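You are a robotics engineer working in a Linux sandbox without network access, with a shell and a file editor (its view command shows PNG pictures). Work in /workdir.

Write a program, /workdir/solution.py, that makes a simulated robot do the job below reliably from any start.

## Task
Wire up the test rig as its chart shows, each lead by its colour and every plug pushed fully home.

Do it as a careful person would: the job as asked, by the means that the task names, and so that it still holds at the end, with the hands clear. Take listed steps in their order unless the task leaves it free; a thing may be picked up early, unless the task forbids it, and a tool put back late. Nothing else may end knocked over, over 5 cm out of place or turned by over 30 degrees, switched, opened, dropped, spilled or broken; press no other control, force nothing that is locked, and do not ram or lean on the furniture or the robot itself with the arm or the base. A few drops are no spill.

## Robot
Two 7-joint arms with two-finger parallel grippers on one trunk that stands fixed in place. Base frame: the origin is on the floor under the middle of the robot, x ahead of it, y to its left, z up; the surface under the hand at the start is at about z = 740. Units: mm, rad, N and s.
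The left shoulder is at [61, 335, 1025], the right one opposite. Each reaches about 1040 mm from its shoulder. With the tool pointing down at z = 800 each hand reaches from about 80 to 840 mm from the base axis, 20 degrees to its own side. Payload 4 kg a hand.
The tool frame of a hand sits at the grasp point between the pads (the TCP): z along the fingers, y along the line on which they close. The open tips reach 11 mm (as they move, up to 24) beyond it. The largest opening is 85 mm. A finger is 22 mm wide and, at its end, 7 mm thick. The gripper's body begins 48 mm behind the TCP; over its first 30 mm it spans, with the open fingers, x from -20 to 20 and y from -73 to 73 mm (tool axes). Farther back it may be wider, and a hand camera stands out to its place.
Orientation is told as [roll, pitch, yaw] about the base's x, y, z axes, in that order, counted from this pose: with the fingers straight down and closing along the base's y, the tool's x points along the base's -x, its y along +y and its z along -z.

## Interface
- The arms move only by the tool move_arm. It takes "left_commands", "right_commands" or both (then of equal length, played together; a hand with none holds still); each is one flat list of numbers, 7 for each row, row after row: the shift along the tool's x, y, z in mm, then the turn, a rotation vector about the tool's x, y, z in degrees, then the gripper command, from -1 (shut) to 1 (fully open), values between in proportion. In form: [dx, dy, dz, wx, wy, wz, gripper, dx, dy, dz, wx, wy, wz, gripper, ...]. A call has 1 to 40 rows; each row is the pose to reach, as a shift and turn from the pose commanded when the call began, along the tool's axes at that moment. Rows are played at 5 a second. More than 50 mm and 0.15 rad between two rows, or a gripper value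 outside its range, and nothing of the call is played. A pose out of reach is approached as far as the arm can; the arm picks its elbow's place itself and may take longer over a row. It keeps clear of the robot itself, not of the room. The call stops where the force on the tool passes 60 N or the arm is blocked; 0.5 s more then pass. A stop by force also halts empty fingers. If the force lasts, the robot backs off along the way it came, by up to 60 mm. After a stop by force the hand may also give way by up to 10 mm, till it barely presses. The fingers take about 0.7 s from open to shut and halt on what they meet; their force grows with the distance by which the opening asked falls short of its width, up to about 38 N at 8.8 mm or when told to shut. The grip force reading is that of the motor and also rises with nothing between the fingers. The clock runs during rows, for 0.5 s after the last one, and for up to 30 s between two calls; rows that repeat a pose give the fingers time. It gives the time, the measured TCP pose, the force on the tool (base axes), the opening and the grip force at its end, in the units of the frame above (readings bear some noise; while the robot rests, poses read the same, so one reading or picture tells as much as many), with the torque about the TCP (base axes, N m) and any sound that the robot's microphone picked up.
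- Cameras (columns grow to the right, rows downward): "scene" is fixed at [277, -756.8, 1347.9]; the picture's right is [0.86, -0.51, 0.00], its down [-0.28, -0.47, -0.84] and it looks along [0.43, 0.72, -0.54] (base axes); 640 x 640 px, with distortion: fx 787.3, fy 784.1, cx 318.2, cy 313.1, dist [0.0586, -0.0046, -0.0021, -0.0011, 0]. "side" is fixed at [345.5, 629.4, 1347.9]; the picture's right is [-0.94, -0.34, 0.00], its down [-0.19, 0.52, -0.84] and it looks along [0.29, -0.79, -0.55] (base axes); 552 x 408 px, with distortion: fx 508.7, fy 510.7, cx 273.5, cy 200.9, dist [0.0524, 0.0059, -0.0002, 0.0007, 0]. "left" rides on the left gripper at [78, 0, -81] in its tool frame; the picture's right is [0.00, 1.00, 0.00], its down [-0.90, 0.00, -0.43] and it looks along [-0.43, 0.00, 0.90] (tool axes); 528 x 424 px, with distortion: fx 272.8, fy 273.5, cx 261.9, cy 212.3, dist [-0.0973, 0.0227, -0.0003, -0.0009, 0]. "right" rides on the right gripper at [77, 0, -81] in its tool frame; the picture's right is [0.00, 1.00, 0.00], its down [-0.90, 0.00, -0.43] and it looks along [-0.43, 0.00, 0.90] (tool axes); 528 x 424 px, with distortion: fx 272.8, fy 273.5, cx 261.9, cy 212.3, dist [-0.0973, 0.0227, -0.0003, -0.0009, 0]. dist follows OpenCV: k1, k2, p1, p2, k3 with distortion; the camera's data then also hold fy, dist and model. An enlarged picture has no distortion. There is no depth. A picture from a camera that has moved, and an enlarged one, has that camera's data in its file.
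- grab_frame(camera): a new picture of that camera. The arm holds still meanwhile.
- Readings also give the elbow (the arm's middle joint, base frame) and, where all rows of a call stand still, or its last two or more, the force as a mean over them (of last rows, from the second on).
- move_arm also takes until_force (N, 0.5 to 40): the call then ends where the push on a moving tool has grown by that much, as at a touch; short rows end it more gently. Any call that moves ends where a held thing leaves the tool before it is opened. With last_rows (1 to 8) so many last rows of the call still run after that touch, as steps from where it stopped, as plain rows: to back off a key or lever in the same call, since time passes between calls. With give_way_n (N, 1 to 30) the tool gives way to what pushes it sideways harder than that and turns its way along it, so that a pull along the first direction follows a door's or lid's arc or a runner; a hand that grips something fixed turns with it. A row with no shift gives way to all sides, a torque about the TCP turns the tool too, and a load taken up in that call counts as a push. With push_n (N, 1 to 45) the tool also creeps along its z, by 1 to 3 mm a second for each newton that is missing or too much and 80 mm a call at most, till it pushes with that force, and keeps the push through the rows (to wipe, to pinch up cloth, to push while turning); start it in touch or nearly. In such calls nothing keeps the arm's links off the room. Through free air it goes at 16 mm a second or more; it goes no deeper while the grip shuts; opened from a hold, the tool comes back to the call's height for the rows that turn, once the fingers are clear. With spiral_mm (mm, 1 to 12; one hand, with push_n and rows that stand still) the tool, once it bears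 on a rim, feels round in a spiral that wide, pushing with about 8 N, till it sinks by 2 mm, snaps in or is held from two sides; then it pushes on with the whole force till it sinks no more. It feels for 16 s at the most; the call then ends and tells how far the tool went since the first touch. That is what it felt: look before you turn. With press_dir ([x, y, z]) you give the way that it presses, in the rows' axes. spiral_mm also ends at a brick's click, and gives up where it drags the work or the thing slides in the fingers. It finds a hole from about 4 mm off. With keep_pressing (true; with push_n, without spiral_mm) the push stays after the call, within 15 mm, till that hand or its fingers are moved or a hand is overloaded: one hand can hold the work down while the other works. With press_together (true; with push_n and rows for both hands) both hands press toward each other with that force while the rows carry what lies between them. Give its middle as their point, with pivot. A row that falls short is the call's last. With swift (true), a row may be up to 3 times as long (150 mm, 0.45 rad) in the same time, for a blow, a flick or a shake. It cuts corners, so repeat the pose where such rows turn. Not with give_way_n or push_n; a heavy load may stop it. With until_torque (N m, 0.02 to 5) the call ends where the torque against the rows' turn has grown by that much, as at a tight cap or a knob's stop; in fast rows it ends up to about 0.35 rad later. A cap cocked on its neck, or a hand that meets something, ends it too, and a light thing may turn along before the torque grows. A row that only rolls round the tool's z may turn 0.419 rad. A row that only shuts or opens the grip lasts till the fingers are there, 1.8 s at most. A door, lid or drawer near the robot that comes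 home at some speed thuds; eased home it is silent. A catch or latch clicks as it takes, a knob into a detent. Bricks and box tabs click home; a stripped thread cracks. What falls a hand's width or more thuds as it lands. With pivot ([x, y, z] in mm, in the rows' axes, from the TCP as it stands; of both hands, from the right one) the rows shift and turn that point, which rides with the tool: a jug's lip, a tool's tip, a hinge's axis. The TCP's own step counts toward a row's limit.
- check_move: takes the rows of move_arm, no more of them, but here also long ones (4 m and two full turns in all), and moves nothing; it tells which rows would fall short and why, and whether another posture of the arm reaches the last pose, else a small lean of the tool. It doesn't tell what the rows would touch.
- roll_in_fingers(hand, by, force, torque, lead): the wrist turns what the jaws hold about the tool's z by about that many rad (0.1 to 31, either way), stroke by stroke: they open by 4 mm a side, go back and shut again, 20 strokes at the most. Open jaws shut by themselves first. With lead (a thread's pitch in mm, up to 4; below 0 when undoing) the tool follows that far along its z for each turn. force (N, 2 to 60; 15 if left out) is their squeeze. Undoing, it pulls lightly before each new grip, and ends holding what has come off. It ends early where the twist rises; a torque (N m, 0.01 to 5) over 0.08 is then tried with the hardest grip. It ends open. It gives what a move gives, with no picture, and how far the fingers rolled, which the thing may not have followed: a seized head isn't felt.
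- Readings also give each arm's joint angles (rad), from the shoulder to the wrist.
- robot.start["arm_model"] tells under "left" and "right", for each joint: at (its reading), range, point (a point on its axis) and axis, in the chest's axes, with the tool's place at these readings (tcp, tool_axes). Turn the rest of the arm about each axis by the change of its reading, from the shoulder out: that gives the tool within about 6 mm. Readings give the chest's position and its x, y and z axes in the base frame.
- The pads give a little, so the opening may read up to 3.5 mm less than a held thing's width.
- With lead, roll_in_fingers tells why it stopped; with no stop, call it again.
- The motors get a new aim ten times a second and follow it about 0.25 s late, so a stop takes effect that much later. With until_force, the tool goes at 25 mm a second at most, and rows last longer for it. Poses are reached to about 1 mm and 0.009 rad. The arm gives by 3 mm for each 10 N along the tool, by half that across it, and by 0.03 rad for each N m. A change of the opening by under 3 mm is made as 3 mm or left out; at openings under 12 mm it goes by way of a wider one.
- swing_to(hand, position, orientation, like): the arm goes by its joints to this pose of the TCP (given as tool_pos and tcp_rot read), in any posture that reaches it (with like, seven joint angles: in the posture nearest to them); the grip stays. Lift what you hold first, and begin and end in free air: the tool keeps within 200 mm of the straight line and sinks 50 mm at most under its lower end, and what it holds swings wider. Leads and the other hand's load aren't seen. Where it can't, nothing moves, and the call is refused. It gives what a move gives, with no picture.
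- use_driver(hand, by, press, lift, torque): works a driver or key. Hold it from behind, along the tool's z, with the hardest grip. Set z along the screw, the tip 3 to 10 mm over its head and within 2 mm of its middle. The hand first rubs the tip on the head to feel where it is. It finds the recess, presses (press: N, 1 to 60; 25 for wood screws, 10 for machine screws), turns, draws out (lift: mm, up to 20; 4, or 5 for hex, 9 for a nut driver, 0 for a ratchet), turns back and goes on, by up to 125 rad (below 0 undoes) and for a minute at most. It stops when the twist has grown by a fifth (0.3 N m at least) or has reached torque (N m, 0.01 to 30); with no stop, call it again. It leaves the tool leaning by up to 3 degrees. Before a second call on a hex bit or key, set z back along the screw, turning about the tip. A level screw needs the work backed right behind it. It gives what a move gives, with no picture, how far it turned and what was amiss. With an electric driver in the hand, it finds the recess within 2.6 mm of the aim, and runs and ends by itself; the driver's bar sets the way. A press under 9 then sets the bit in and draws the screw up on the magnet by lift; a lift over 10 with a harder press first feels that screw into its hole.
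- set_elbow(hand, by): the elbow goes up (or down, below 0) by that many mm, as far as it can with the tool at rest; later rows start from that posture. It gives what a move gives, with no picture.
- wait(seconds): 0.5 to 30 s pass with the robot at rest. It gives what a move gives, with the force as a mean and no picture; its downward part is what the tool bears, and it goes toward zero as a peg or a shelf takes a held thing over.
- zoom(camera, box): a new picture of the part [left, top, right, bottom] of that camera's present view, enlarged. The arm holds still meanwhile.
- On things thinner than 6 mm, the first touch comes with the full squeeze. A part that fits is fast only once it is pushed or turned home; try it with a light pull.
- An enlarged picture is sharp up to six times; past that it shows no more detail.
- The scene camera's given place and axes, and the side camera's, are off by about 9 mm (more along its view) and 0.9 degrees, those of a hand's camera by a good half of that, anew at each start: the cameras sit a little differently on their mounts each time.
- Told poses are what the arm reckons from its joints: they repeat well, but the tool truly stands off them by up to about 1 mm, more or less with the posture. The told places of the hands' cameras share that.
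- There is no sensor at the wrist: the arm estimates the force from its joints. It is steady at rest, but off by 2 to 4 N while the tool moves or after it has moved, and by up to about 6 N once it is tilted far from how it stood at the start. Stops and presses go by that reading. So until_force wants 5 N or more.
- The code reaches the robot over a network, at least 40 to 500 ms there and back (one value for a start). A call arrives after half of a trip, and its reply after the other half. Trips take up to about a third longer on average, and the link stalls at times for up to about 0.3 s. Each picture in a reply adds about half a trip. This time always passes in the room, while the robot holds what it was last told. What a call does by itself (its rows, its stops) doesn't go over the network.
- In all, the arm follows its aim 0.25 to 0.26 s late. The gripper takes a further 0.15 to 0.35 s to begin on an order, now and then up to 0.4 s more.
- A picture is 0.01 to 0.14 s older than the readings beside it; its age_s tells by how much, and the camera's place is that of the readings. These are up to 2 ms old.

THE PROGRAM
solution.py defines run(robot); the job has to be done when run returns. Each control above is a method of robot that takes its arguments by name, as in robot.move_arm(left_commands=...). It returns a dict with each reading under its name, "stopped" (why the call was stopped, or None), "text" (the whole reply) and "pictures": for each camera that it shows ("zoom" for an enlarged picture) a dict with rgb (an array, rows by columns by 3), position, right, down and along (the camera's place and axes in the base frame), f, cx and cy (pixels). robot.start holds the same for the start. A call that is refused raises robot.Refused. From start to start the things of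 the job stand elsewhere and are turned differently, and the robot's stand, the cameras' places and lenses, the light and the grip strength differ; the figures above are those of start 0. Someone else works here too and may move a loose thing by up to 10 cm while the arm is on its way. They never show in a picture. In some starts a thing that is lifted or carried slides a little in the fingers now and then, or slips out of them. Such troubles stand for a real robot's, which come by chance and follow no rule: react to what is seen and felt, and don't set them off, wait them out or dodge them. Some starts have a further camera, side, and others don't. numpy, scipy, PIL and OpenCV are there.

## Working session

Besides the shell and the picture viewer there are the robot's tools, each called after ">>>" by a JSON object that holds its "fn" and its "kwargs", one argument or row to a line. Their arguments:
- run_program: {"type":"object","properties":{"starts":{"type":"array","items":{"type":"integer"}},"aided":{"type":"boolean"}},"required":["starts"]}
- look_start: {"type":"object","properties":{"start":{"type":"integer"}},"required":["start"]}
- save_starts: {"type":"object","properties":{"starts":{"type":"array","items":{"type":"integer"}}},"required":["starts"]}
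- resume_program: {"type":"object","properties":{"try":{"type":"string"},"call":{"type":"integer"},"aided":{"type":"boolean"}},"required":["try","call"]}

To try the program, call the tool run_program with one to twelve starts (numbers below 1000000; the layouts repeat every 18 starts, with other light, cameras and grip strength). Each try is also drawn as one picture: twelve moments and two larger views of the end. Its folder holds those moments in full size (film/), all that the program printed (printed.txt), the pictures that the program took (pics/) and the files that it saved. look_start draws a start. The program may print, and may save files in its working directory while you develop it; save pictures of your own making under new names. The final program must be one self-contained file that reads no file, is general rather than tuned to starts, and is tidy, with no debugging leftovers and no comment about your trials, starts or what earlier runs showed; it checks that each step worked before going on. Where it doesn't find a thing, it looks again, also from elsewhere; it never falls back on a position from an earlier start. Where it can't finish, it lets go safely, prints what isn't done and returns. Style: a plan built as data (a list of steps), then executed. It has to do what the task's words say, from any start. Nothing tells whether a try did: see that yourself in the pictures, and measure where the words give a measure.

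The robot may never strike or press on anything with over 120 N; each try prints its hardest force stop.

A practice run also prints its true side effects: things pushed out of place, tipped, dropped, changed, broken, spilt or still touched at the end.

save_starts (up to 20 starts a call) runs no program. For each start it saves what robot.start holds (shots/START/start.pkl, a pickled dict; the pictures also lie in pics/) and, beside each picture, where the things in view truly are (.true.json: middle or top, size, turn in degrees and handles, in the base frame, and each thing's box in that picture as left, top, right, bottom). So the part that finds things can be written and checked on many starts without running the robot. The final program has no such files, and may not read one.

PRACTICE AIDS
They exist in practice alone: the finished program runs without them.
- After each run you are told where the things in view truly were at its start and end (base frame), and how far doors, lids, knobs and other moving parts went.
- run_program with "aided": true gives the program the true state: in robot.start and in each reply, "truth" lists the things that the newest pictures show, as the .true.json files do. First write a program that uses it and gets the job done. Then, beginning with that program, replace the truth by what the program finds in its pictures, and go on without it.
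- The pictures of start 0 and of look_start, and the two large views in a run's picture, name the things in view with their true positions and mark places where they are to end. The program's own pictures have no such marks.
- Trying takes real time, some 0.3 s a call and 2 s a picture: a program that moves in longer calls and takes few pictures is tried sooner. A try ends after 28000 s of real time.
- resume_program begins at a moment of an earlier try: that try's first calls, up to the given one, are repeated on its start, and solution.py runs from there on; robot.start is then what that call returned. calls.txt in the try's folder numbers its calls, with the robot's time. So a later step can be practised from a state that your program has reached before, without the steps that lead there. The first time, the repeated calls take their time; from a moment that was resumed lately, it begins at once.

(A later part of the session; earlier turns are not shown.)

View /workdir/tmp/m0.png

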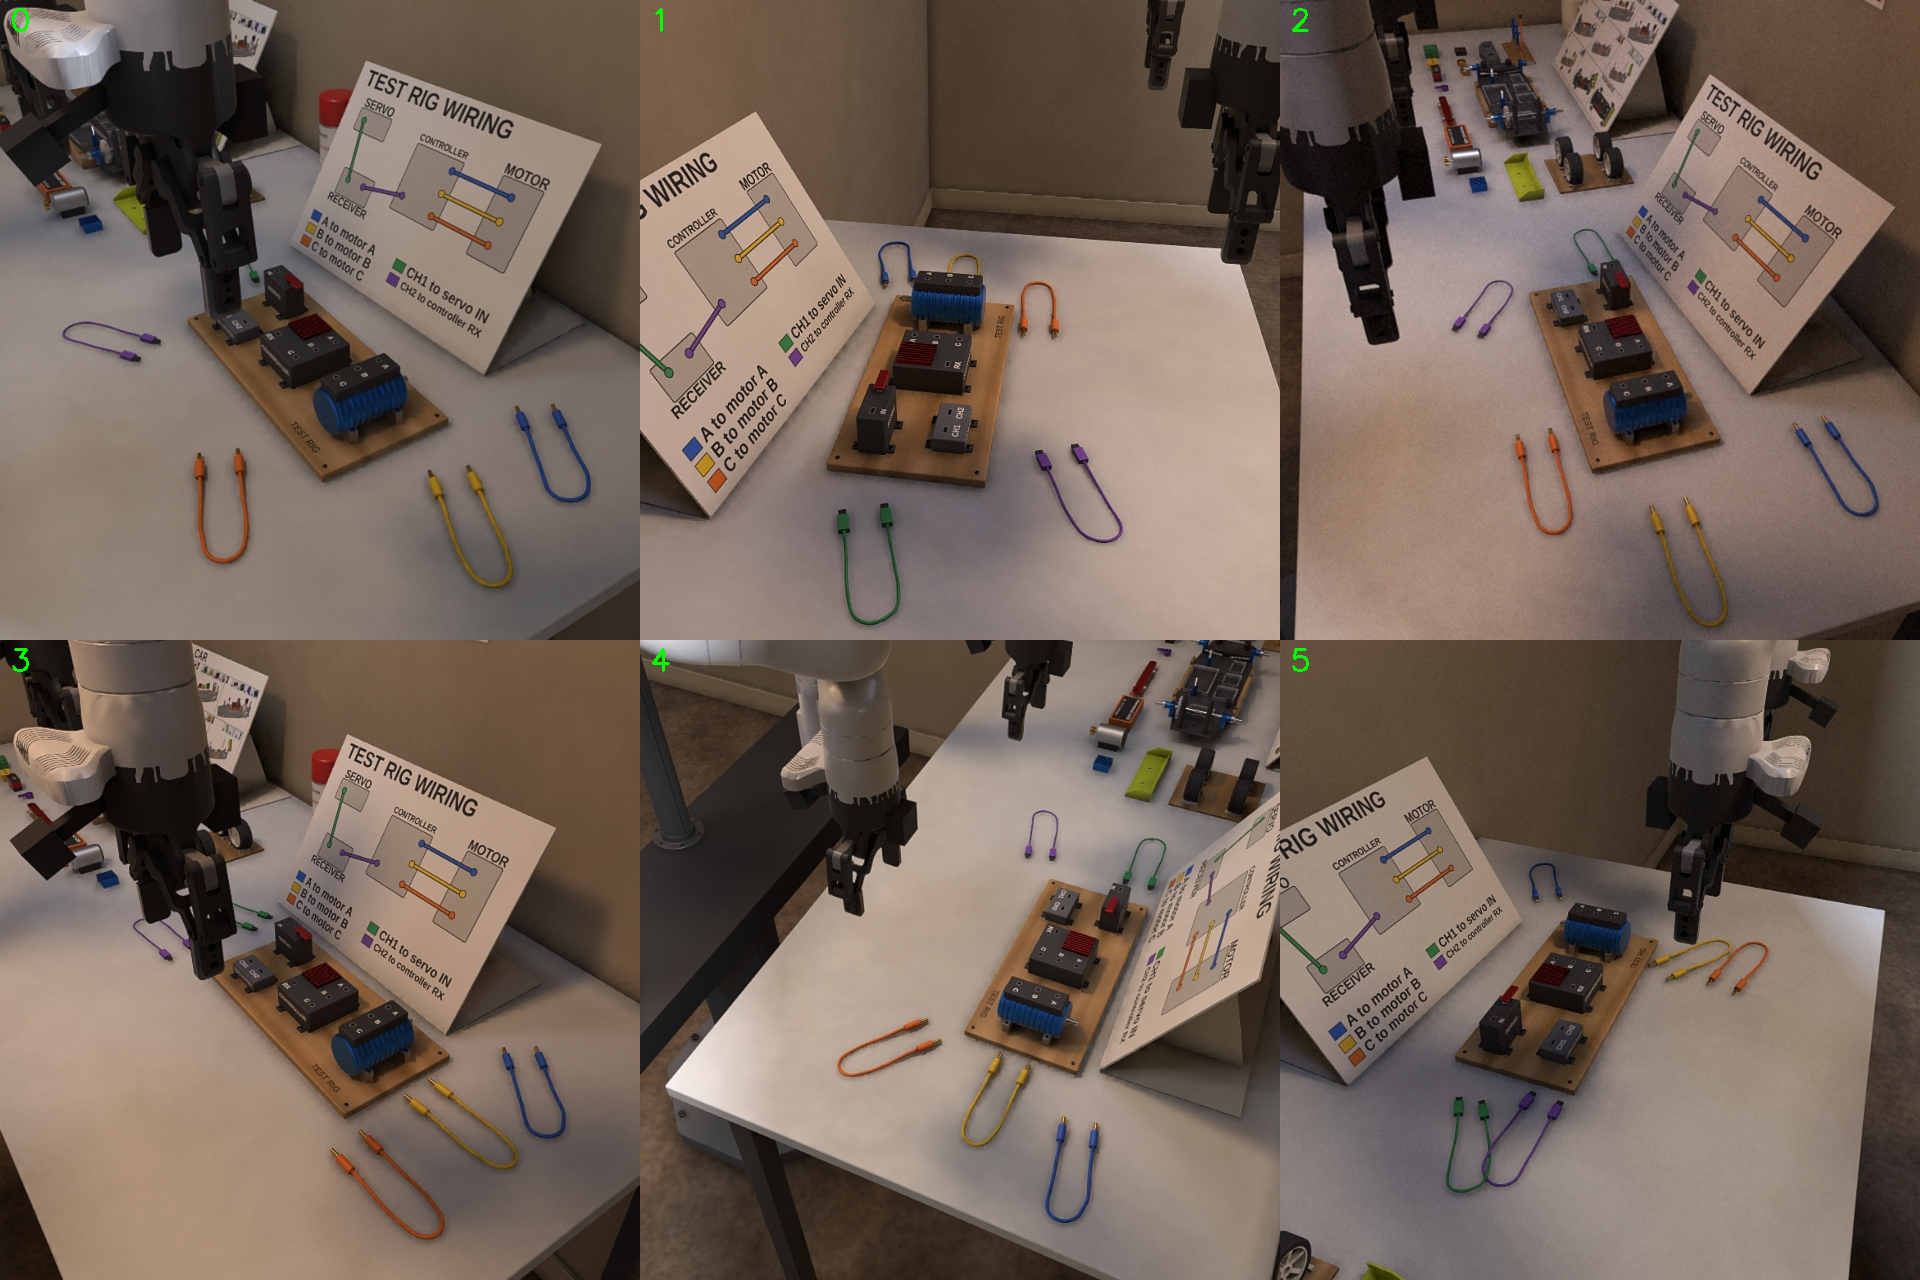

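View /workdir/tmp/m1.png

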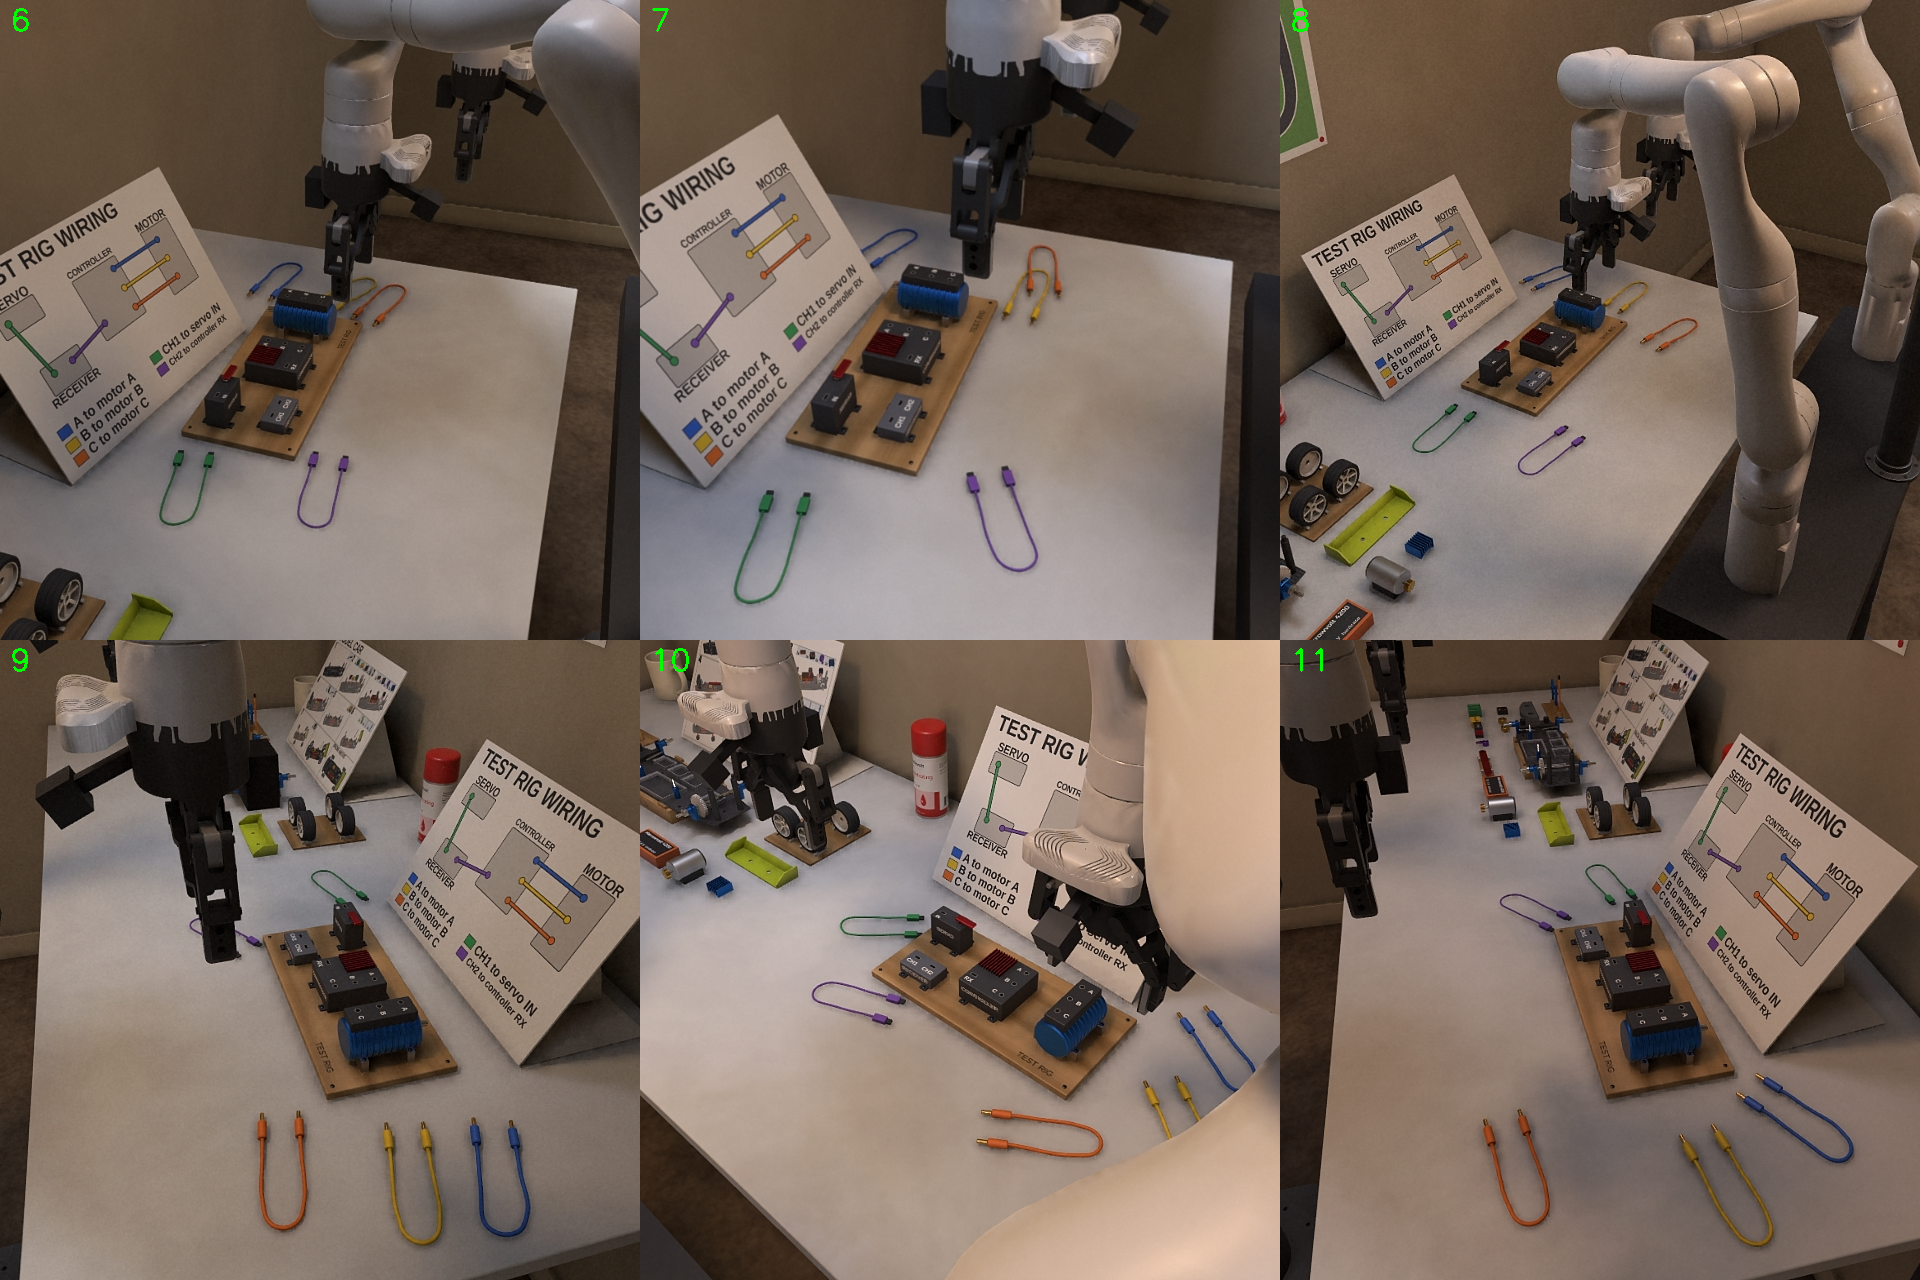

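View /workdir/tmp/m2.png

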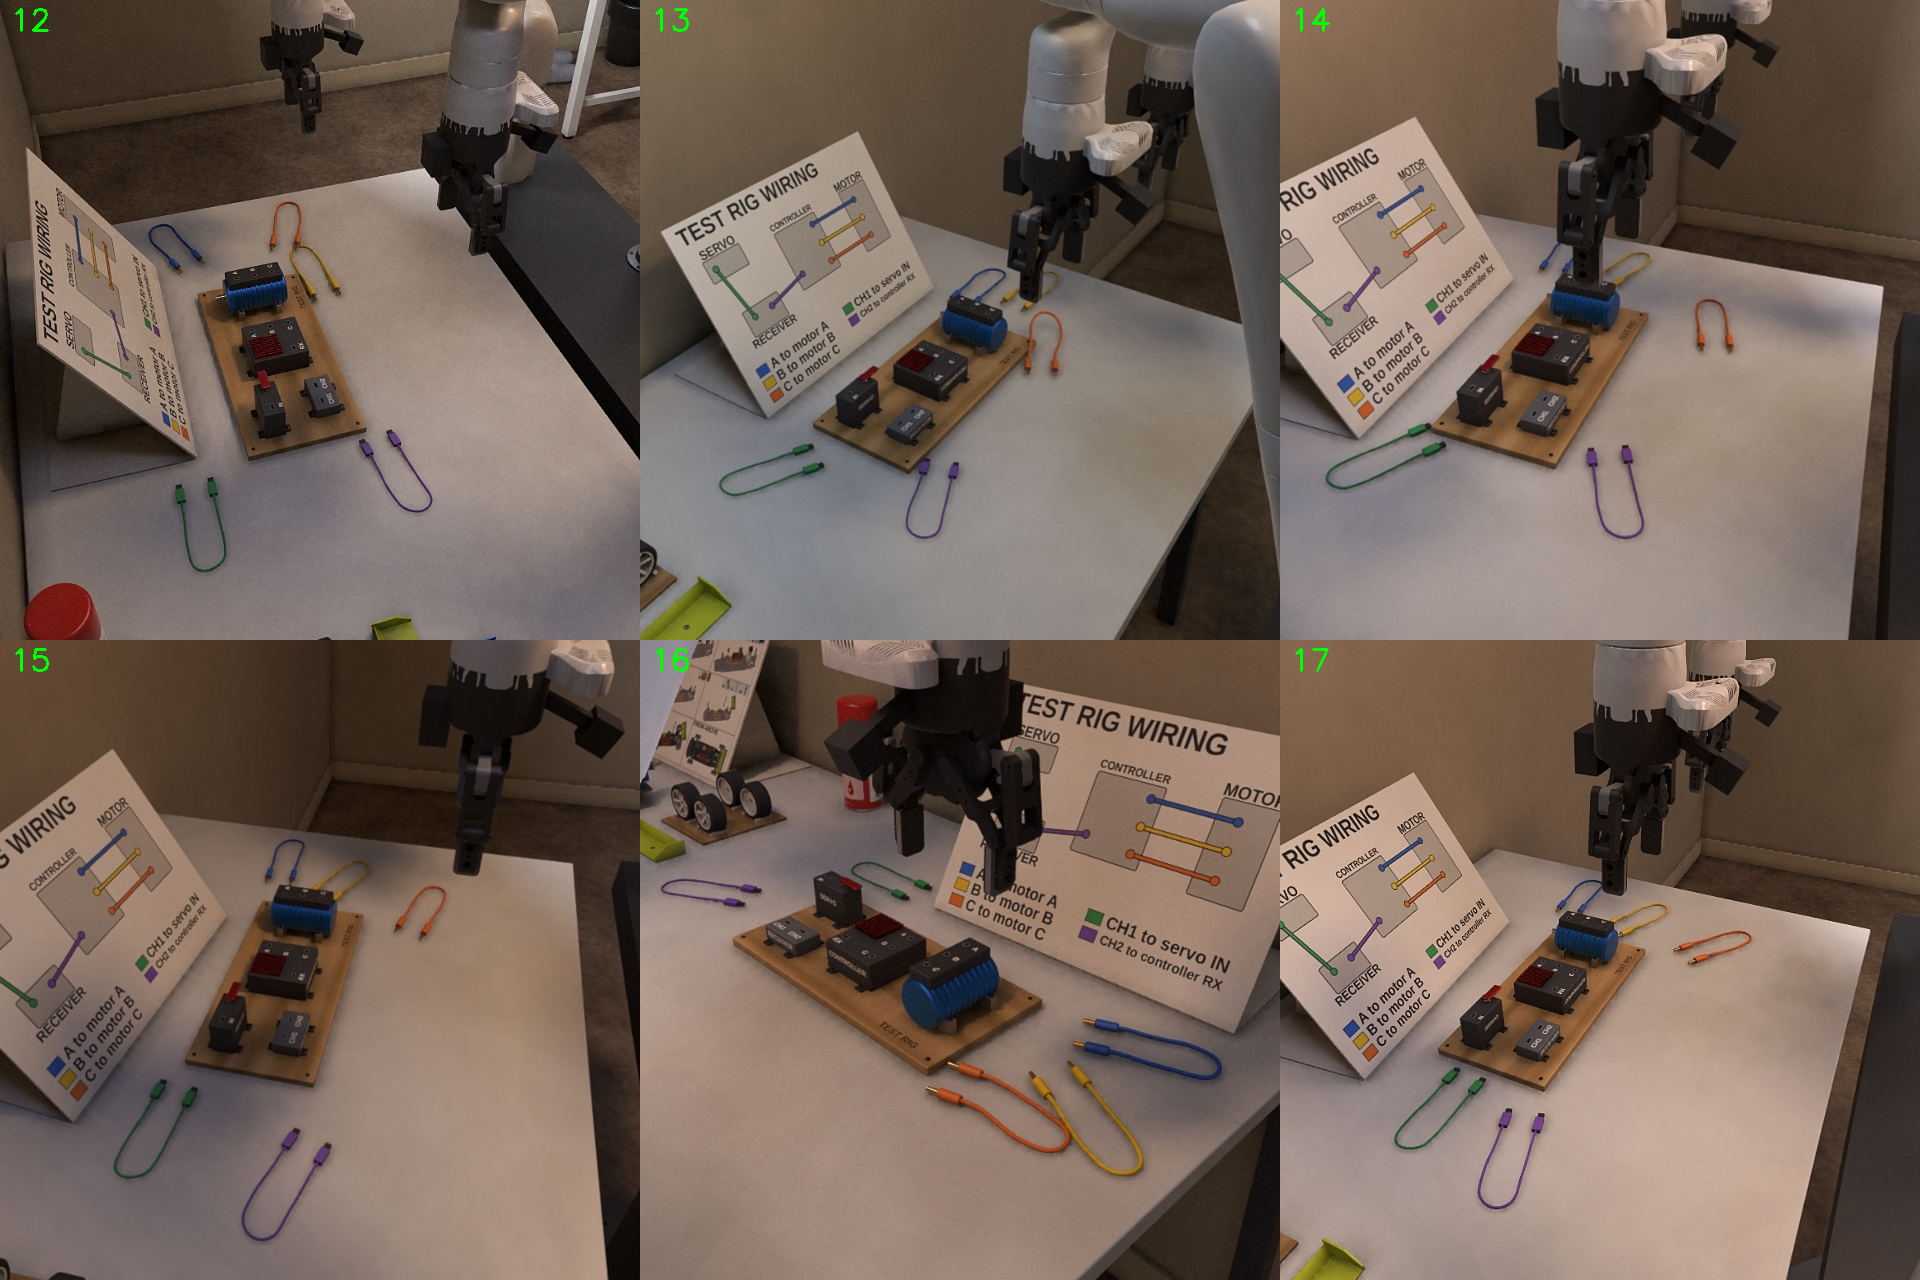

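```bash
cd /workdir; python3 -c "
import json,glob,pickle
for i in range(18):
    T={}
    for f in glob.glob(f'shots/{i}/pics/*.true.json'):
        for t in json.load(open(f))['things']:
            T[(t['name'],tuple(t['centre']))]=t
    print(i,' | '.join(f\"{k[0][:3]} {int(k[1][0])},{int(k[1][1])},{int(k[1][2])} y{int(t['yaw'])}\" for k,t in sorted(T.items()) if 'plug' in k[0]), {k[0] for k in T if 'plug' not in k[0] and 'lead' not in k[0]})
    s=pickle.load(open(f'shots/{i}/start.pkl','rb'))
    p=s['pictures']['left'];print('    ',p['f'],p['dist'],s['pictures']['right']['f'],s['pictures']['scene']['position'],s['pictures']['scene']['f'],s['pictures']['side']['position'])
"
```

```text
0 blu 824,-283,745 y-27 | blu 862,-302,745 y-27 | gre 672,171,743 y-14 | gre 713,161,743 y-14 | ora 481,-156,745 y-23 | ora 519,-172,745 y-23 | pur 488,73,743 y32 | pur 523,95,743 y32 | yel 677,-311,745 y-22 | yel 716,-326,745 y-22 set()
     272.8 [-0.0973  0.0227 -0.0003 -0.0009  0.    ] 272.8 [ 277.  -756.8 1347.9] 787.3 [ 345.5  629.4 1347.9]
1 blu 787,-255,745 y17 | blu 827,-243,745 y17 | gre 723,208,743 y20 | gre 763,222,743 y20 | ora 572,-151,745 y4 | ora 614,-148,745 y4 | pur 535,89,743 y23 | pur 574,105,743 y23 | yel 689,-220,745 y5 | yel 731,-217,745 y5 set()
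     272.8 [-0.0973  0.0227 -0.0003 -0.0009  0.    ] 272.8 [ 578.3  752.1 1335. ] 788.2 [  46.8 -612.1 1121.5]
2 blu 854,-212,745 y0 | blu 896,-212,745 y0 | gre 697,191,743 y3 | gre 739,194,743 y3 | ora 504,-132,745 y-2 | ora 546,-134,745 y-2 | pur 465,118,743 y-37 | pur 498,93,743 y-37 | yel 632,-276,745 y-3 | yel 674,-278,745 y-2 set()
     272.8 [-0.0973  0.0227 -0.0003 -0.0009  0.    ] 272.8 [ 426.4 -704.3 1454.4] 698.7 [ 253.8  592.5 1398.4]
3 blu 809,-237,745 y-33 | blu 844,-259,745 y-33 | gre 694,222,743 y22 | gre 733,237,743 y22 | ora 541,-242,745 y3 | ora 583,-239,745 y3 | pur 548,231,743 y4 | pur 590,234,743 y4 | yel 662,-228,745 y5 | yel 704,-224,745 y5 set()
     272.8 [-0.0973  0.0227 -0.0003 -0.0009  0.    ] 272.8 [ 241.3 -639.8 1400.3] 707.0 [ 140.5  556.6 1400.4]
4 blu 761,-284,745 y11 | blu 802,-275,745 y12 | gre 696,216,743 y3 | gre 737,219,743 y3 | ora 511,-207,745 y-38 | ora 544,-233,745 y-38 | pur 521,209,743 y15 | pur 562,220,743 y15 | yel 643,-223,745 y-1 | yel 685,-224,745 y-1 {'motor heatsink'}
     272.8 [-0.0973  0.0227 -0.0003 -0.0009  0.    ] 272.8 [ 892.7 -882.6 1753.4] 863.7 [ 100.5 -751.1 1121.2]
5 blu 794,-328,745 y31 | blu 830,-306,745 y31 | gre 674,166,743 y37 | gre 704,172,743 y28 | ora 435,-178,745 y-13 | ora 476,-187,745 y-13 | pur 591,135,743 y-1 | pur 630,133,744 y-4 | yel 531,-173,745 y-34 | yel 566,-196,745 y-33 set()
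     272.8 [-0.0973  0.0227 -0.0003 -0.0009  0.    ] 272.8 [ 328.9  647.1 1390.7] 689.7 [ 260.8 -760.  1390.7]
6 blu 757,-186,745 y-6 | blu 799,-191,745 y-6 | gre 691,239,743 y13 | gre 732,248,743 y13 | ora 559,-166,745 y-12 | ora 601,-174,745 y-12 | pur 514,188,743 y6 | pur 556,193,743 y6 | yel 640,-177,745 y-24 | yel 679,-194,745 y-24 set()
     272.8 [-0.0973  0.0227 -0.0003 -0.0009  0.    ] 272.8 [ 276.  1031.7 1560.7] 863.7 [ 233.2 -592.6 1377.3]
7 blu 753,-284,745 y-16 | blu 793,-295,745 y-16 | gre 635,180,743 y14 | gre 675,190,743 y14 | ora 452,-310,745 y16 | ora 494,-300,745 y13 | pur 429,71,743 y31 | pur 465,93,743 y31 | yel 471,-231,745 y0 | yel 513,-231,745 y1 set()
     272.8 [-0.0973  0.0227 -0.0003 -0.0009  0.    ] 272.8 [ 318.   611.6 1404.4] 725.6 [  28.2 -727.7 1086. ]
8 blu 776,-174,745 y-17 | blu 816,-187,745 y-17 | gre 632,265,743 y0 | gre 674,265,743 y0 | ora 430,-106,745 y-14 | ora 471,-116,745 y-14 | pur 429,222,743 y-12 | pur 470,214,743 y-12 | yel 567,-190,745 y-2 | yel 609,-191,745 y-2 set()
     272.8 [-0.0973  0.0227 -0.0003 -0.0009  0.    ] 272.8 [-169.8 1204.4 1753.1] 863.7 [  22.1 -622.1 1051.9]
9 blu 726,-288,745 y-21 | blu 765,-303,745 y-21 | gre 735,224,743 y15 | gre 775,234,743 y15 | ora 497,-214,745 y-12 | ora 539,-223,745 y-12 | pur 530,131,743 y29 | pur 567,151,743 y29 | yel 629,-268,745 y-15 | yel 670,-279,745 y-15 set()
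     272.8 [-0.0973  0.0227 -0.0003 -0.0009  0.    ] 272.8 [ 409.7 -747.  1378.6] 697.9 [  19.9  835.2 1561.8]
10 blu 793,-193,745 y-32 | blu 829,-215,745 y-32 | gre 687,220,743 y39 | gre 719,247,743 y39 | ora 471,-115,745 y32 | ora 506,-92,745 y32 | pur 527,127,743 y18 | pur 566,140,743 y18 | yel 657,-219,745 y-38 | yel 690,-244,745 y-38 {'motor heatsink'}
     272.8 [-0.0973  0.0227 -0.0003 -0.0009  0.    ] 272.8 [  93.1 -389.8 1468.6] 726.8 [ 634.7  675.2 1476.4]
11 blu 800,-290,745 y32 | blu 835,-268,745 y32 | gre 743,174,743 y12 | gre 784,183,743 y12 | ora 483,-260,745 y6 | ora 524,-256,745 y6 | pur 622,123,743 y36 | pur 655,147,743 y36 | yel 704,-336,745 y7 | yel 745,-331,745 y8 set()
     272.8 [-0.0973  0.0227 -0.0003 -0.0009  0.    ] 272.8 [ 496.3 -761.8 1415.2] 677.7 [ 217.5  484.  1415.5]
12 blu 679,-243,745 y18 | blu 719,-230,745 y18 | gre 756,232,743 y-2 | gre 798,231,743 y-2 | ora 505,-229,748 y-18 | ora 547,-241,745 y-20 | pur 499,228,743 y6 | pur 541,232,743 y6 | yel 477,-97,745 y4 | yel 519,-94,745 y4 {'wiring chart'}
     272.8 [-0.0973  0.0227 -0.0003 -0.0009  0.    ] 272.8 [ 813.8  920.3 1684.8] 863.7 [ -83.9 1175.1 1859.2]
13 blu 779,-290,745 y3 | blu 821,-287,745 y3 | gre 743,167,743 y-29 | gre 780,146,743 y-29 | ora 575,-204,746 y29 | ora 611,-184,746 y29 | pur 583,66,743 y22 | pur 620,81,743 y21 | yel 698,-332,745 y-2 | yel 740,-333,745 y-1 set()
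     272.8 [-0.0973  0.0227 -0.0003 -0.0009  0.    ] 272.8 [ 116.4  777.5 1581.4] 863.7 [ 238.5 -814.2 1162.1]
14 blu 713,-383,745 y7 | blu 755,-378,745 y7 | gre 679,79,743 y-32 | gre 715,56,743 y-32 | ora 396,-269,745 y18 | ora 436,-255,745 y18 | pur 461,1,743 y28 | pur 498,21,743 y28 | yel 614,-370,745 y-14 | yel 655,-380,745 y-14 {'motor heatsink'}
     272.8 [-0.0973  0.0227 -0.0003 -0.0009  0.    ] 272.8 [ 269.7  578.2 1339.9] 689.3 [ 206.  -807.5 1384.9]
15 blu 721,-278,745 y5 | blu 763,-274,745 y5 | gre 724,203,743 y-4 | gre 766,200,743 y-4 | ora 480,-180,745 y-13 | ora 521,-189,745 y-13 | pur 547,244,743 y-16 | pur 588,232,743 y-16 | yel 639,-231,745 y-23 | yel 677,-247,745 y-22 set()
     272.8 [-0.0973  0.0227 -0.0003 -0.0009  0.    ] 272.8 [ 451.7  663.  1428.3] 686.7 [  89.7 -707.4 1087.9]
16 blu 676,-229,745 y24 | blu 715,-212,745 y24 | gre 759,158,743 y1 | gre 801,159,743 y1 | ora 521,-177,745 y17 | ora 561,-165,745 y17 | pur 587,294,743 y26 | pur 625,312,743 y26 | yel 596,-230,745 y-22 | yel 635,-245,745 y-21 {'wiring chart'}
     272.8 [-0.0973  0.0227 -0.0003 -0.0009  0.    ] 272.8 [  99.7 -622.4 1273.5] 842.2 [ 565.6  738.3 1410.3]
17 blu 694,-221,745 y5 | blu 735,-217,745 y5 | gre 614,234,743 y-1 | gre 656,233,743 y-1 | ora 443,-161,745 y-35 | ora 478,-185,745 y-35 | pur 510,253,743 y14 | pur 551,264,743 y14 | yel 588,-182,745 y-22 | yel 627,-198,745 y-22 set()
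     272.8 [-0.0973  0.0227 -0.0003 -0.0009  0.    ] 272.8 [ 224.   687.  1356.2] 638.7 [ 307.2 -753.5 1217. ]
```

```bash
mkdir -p /workdir/dev; cd /workdir/dev; cat > xlib.py <<'EOF'
import numpy as np, cv2, pickle, time
from scipy.spatial.transform import Rotation as Rot
R0=np.diag([-1.,1.,-1.])
def rot(axis,deg): return Rot.from_euler(axis,deg,degrees=True).as_matrix()
def ori(yaw=0,pitch=0,roll=0): return rot('z',yaw)@rot('y',pitch)@rot('x',roll)@R0
def rpy(R): return Rot.from_matrix(R@R0.T).as_euler('xyz')
def meas(r,h): return np.array(r[h+'_tool_pos'],float), Rot.from_euler('xyz',r[h+'_tcp_rot']).as_matrix()@R0
class X:
    def __init__(s,robot):
        s.r=robot; s.last=dict(robot.start); s.cmd={h:meas(robot.start,h) for h in('left','right')}
        s.g={h:min(1,robot.start[h+'_grip_width']/42.5-1) for h in s.cmd}
        s.shots=[]
    def upd(s,r): s.last.update(r); return r
    def go(s,h,p=None,R=None,g=None,step=30,turn=0.12,hold=0,**kw):
        p0,Ra=s.cmd[h]; p=p0 if p is None else np.array(p,float); R=Ra if R is None else R
        if g is not None: s.g[h]=g
        w=Rot.from_matrix(Ra.T@R).as_rotvec(); d=Ra.T@(p-p0)
        n=int(max(1,np.ceil(np.linalg.norm(d)/step),np.ceil(np.linalg.norm(w)/turn)))
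        if n+hold>40:
            s.go(h,(p+p0)/2,Ra@Rot.from_rotvec(w/2).as_matrix(),step=step,turn=turn,**kw); return s.go(h,p,R,step=step,turn=turn,hold=hold,**kw)
        rows=[]
        for i in list(range(1,n+1))+[n]*hold: rows+=list(d*i/n)+list(np.degrees(w)*i/n)+[s.g[h]]
        r=s.upd(s.r.move_arm(**{h+'_commands':[float(v) for v in rows]},**kw))
        s.cmd[h]=(p,R)
        m=meas(r,h)
        if r['stopped'] or np.linalg.norm(m[0]-p)>3:
            print('STOP',h,r['stopped'],m[0],p); s.cmd[h]=m
        return r
    def keep(s,name,pic,h):
        d=dict(pic); d['name']=name; d['hand']=h; d['pose']={k:meas(s.last,k) for k in s.cmd}; d['width']={k:s.last[k+'_grip_width'] for k in s.cmd}
        d['q']={k:s.last[k+'_joint angles'] for k in s.cmd}
        s.shots.append(d); pickle.dump(d,open(name+'.pkl','wb')); cv2.imwrite(name+'.png',pic['rgb'][:,:,::-1]); return d
    def frame(s,name,c):
        r=s.upd(s.r.grab_frame(camera=c)); return s.keep(name,r['pictures'][c],c)
    def zoom(s,name,c,box):
        r=s.upd(s.r.zoom(camera=c,box=[int(v) for v in box])); return s.keep(name,r['pictures']['zoom'],c)
    def zoomat(s,name,c,P,half):
        p,R=meas(s.last,c) if c in s.cmd else (None,None)
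        pic=s.r.start['pictures'].get(c) if c not in s.cmd else None
        if pic is None:
            pos=p+R@[78,0,-81]; A=np.array([[0,1,0],[-.902,0,-.431],[-.431,0,.902]])@R.T; f,cx,cy,W,H=273,262,212,528,424
        else:
            pos=pic['position'];A=np.array([pic['right'],pic['down'],pic['along']]);f,cx,cy=pic['f'],pic['cx'],pic['cy'];H,W=pic['rgb'].shape[:2]
        v=A@(np.array(P)-pos); u=np.array([cx,cy])+f*v[:2]/v[2]
        u=np.clip(u,half,[W-half,H-half])
        return s.zoom(name,c,[u[0]-half,u[1]-half,u[0]+half,u[1]+half])
EOF
cat > e1.py <<'EOF'
def run(robot):
    x=X(robot)
    print([a for a in dir(robot) if not a.startswith('_')])
    import os; print(os.getcwd(),os.listdir('.'))
    r=x.go('right',[450,-420,1050],ori(0))
    print(r['text'],list(r['pictures']),list(r))
    r=x.go('left',[660,-40,960],ori(0,25))
    x.frame('a0','left')
    z=x.zoom('a1','left',[100,80,430,340]); print({k:(v if k!='rgb' else v.shape) for k,v in z.items()})
    x.zoomat('a2','left',[650,40,770],65)
    x.zoomat('a3','left',[650,-60,770],65)
    x.zoomat('a4','left',[650,-160,770],65)
    x.go('left',[540,90,850],ori(-58,25))
    x.frame('a5','left')
    x.zoomat('a6','left',[488,73,743],44)
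    x.zoomat('a7','left',[523,95,743],44)
    x.go('left',[490,65,760],ori(-58,-45))
    x.frame('a8','left')
    x.zoomat('a9','left',[488,73,743],44)
    x.frame('b0','scene');x.frame('b1','side')
    x.zoomat('b2','scene',[470,120,820],130)
    x.zoomat('b3','side',[470,120,820],130)
EOF
cat xlib.py e1.py > ../solution.py
```

```text
(no output)
```

>>> {"fn": "run_program", "kwargs": {
  "starts": [0],
  "aided": true
}}

```text
start 0: the program ran to its end; ended at 12 s after 18 calls; force stops 0; side effects: rig purple b is still touched; picture: runs/002_start0/film.png
truly, at the start (base frame, mm): blue lead middle [808.0, -359.0, 743.0]; blue plug middle [824.0, -283.0, 745.0], turned -27.0 degrees; blue plug middle [862.0, -302.0, 745.0], turned -27.0 degrees; yellow lead middle [668.0, -389.0, 743.0]; yellow plug middle [677.0, -311.0, 745.0], turned -22.0 degrees; yellow plug middle [716.0, -326.0, 745.0], turned -22.0 degrees; orange lead middle [471.0, -233.0, 743.0]; orange plug middle [481.0, -156.0, 745.0], turned -23.0 degrees; orange plug middle [519.0, -172.0, 745.0], turned -23.0 degrees; green lead middle [711.0, 235.0, 742.0]; green plug middle [672.0, 171.0, 743.0], turned -14.0 degrees; green plug middle [713.0, 161.0, 743.0], turned -14.0 degrees; purple lead middle [468.0, 144.0, 742.0]; purple plug middle [488.0, 73.0, 743.0], turned 32.0 degrees; purple plug middle [523.0, 95.0, 743.0], turned 32.0 degrees
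truly, at the end (base frame, mm): blue lead middle [808.0, -359.0, 743.0]; blue plug middle [824.0, -283.0, 745.0], turned -27.0 degrees; blue plug middle [862.0, -302.0, 745.0], turned -27.0 degrees; yellow lead middle [668.0, -389.0, 743.0]; yellow plug middle [677.0, -311.0, 745.0], turned -22.0 degrees; yellow plug middle [716.0, -326.0, 745.0], turned -22.0 degrees; orange lead middle [471.0, -233.0, 743.0]; orange plug middle [481.0, -156.0, 745.0], turned -23.0 degrees; orange plug middle [519.0, -172.0, 745.0], turned -23.0 degrees; green lead middle [711.0, 235.0, 742.0]; green plug middle [672.0, 171.0, 743.0], turned -14.0 degrees; green plug middle [713.0, 161.0, 743.0], turned -14.0 degrees; purple lead middle [468.0, 144.0, 742.0]; purple plug middle [488.0, 73.0, 743.0], turned 32.0 degrees; purple plug middle [524.0, 95.0, 743.0], turned 32.0 degrees; motor heatsink middle [560.0, 450.0, 749.0], turned -90.0 degrees
['Refused', 'start']
/workdir/runs/002_start0 ['.link', 'solution.py', 'printed.txt', 'pics']
time_s: 1.4
left_tool_pos: [449.6, 95.7, 1045.1]
left_tcp_rot: [0.0, 0.0, 0.002]
left_ft_force: [-0.3, 0.0, -0.3]
left_wrist_torque: [-0.01, -0.03, 0.01]
left_grip_width: 85.1
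left_gripper_force: 0.0
left_joint angles: [0.206, 0.405, -0.506, 1.407, 0.195, 1.381, 2.426]
left_elbow: [219.9, 303.0, 1413.0]
right_tool_pos: [449.3, -420.6, 1050.3]
right_tcp_rot: [0.003, 0.0, 0.0]
right_ft_force: [2.4, 2.4, -1.2]
right_wrist_torque: [-0.21, 0.43, -0.04]
right_grip_width: 85.1
right_gripper_force: 0.0
right_joint angles: [-1.091, 0.668, -1.538, 1.559, 0.665, 1.559, 2.695]
right_elbow: [167.8, -561.9, 1359.0]
right joints allow a turn about the tool's z of: [6.283, -0.698]
chest position: [-0.0, 0.2, 1024.9]
chest axes: [[1.0, 0.0, 0.0], [0.0, 1.0, 0.0], [0.0, 0.0, 1.0]] [] ['stopped', 'text', 'time_s', 'left_tool_pos', 'left_tcp_rot', 'left_ft_force', 'left_wrist_torque', 'left_grip_width', 'left_gripper_force', 'left_joint angles', 'left_elbow', 'right_tool_pos', 'right_tcp_rot', 'right_ft_force', 'right_wrist_torque', 'right_grip_width', 'right_gripper_force', 'right_joint angles', 'right_elbow', "right joints allow a turn about the tool's z of", 'chest position', 'chest axes', 'truth', 'pictures']
STOP left None [580.4  10.3 991. ] [660. -40. 960.]
{'position': array([ 526.9,   10.1, 1090.4]), 'right': array([-1.7e-03,  1.0e+00,  1.0e-04]), 'down': array([0.9841, 0.0016, 0.1776]), 'along': array([ 1.776e-01,  4.000e-04, -9.841e-01]), 'f': 412.5, 'cx': 258.0, 'cy': 216.1, 'age_s': 0.027, 'rgb': (425, 528, 3), 'name': 'a1', 'hand': 'left', 'pose': {'left': (array([580.4,  10.3, 991. ]), array([[-9.64564823e-01, -1.99999867e-03, -2.63838400e-01],
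       [-1.92913222e-03,  9.99998000e-01, -5.27677504e-04],
       [ 2.63838928e-01,  0.00000000e+00, -9.64566753e-01]])), 'right': (array([ 449.4, -420.5, 1050.5]), array([[-0.999998,  0.      ,  0.002   ],
       [ 0.      ,  1.      ,  0.      ],
       [-0.002   ,  0.      , -0.999998]]))}, 'width': {'left': 85.1, 'right': 85.1}, 'q': {'left': [0.468, 1.117, -0.194, 0.206, 0.035, 2.051, 2.58], 'right': [-1.089, 0.665, -1.538, 1.559, 0.667, 1.559, 2.693]}}
```

```bash
cd /workdir; ls runs/002_start0 runs/002_start0/*/; cat runs/002_start0/calls.txt | cut -c1-200; cat > dev/mont.py <<'EOF'
import sys,cv2,numpy as np,os
out=sys.argv[1]; cols=int(sys.argv[2]); sz=int(sys.argv[3]); fs=sys.argv[4:]
gam=float(os.environ.get('GAM','0.75'))
ims=[]
for f in fs:
    im=cv2.imread(f); h,w=im.shape[:2]; s=sz/max(h,w); im=cv2.resize(im,(int(w*s),int(h*s)),interpolation=cv2.INTER_AREA if s<1 else cv2.INTER_CUBIC)
    im=(255*(im/255.)**gam).astype(np.uint8)
    cv2.putText(im,os.path.basename(f)[:-4],(4,16),0,0.55,(0,255,0),2); ims.append(im)
H=max(i.shape[0] for i in ims);W=max(i.shape[1] for i in ims)
ims=[cv2.copyMakeBorder(i,0,H-i.shape[0],0,W-i.shape[1],0) for i in ims]
while len(ims)%cols: ims.append(ims[0]*0)
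cv2.imwrite(out,np.vstack([np.hstack(ims[i:i+cols]) for i in range(0,len(ims),cols)]))
EOF
python3 dev/mont.py tmp/m.png 3 528 runs/002_start0/a[1-9].png;python3 dev/mont.py tmp/m2.png 2 700 runs/002_start0/b[23].png
```

```text
runs/002_start0:
a0.pkl
a0.png
a1.pkl
a1.png
a2.pkl
a2.png
a3.pkl
a3.png
a4.pkl
a4.png
a5.pkl
a5.png
a6.pkl
a6.png
a7.pkl
a7.png
a8.pkl
a8.png
a9.pkl
a9.png
b0.pkl
b0.png
b1.pkl
b1.png
b2.pkl
b2.png
b3.pkl
b3.png
calls.txt
film
film.png
pics
printed.txt
solution.py

runs/002_start0/film/:
00_0s.png
01_0s.png
02_7s.png
03_7s.png
04_7s.png
05_7s.png
06_11s.png
07_11s.png
08_11s.png
09_11s.png
10_12s.png
11_12s.png

runs/002_start0/pics/:
000_left.json
000_left.png
000_right.json
000_right.png
000_scene.json
000_scene.png
000_side.json
000_side.png
003_left.json
003_left.png
004_zoom.json
004_zoom.png
005_zoom.json
005_zoom.png
006_zoom.json
006_zoom.png
007_zoom.json
007_zoom.png
010_left.json
010_left.png
011_zoom.json
011_zoom.png
012_zoom.json
012_zoom.png
014_left.json
014_left.png
015_zoom.json
015_zoom.png
016_scene.json
016_scene.png
017_side.json
017_side.png
018_zoom.json
018_zoom.png
019_zoom.json
019_zoom.png
1 1.4 s move_arm
2 3.8 s move_arm
3 3.9 s grab_frame
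4 4.0 s zoom
5 4.2 s zoom
6 4.4 s zoom
7 4.5 s zoom
8 7.3 s move_arm
9 7.4 s grab_frame
10 7.6 s zoom
11 7.8 s zoom
12 10.8 s move_arm
13 10.9 s grab_frame
14 11.1 s zoom
15 11.2 s grab_frame
16 11.4 s grab_frame
17 11.6 s zoom
18 11.8 s zoom
```

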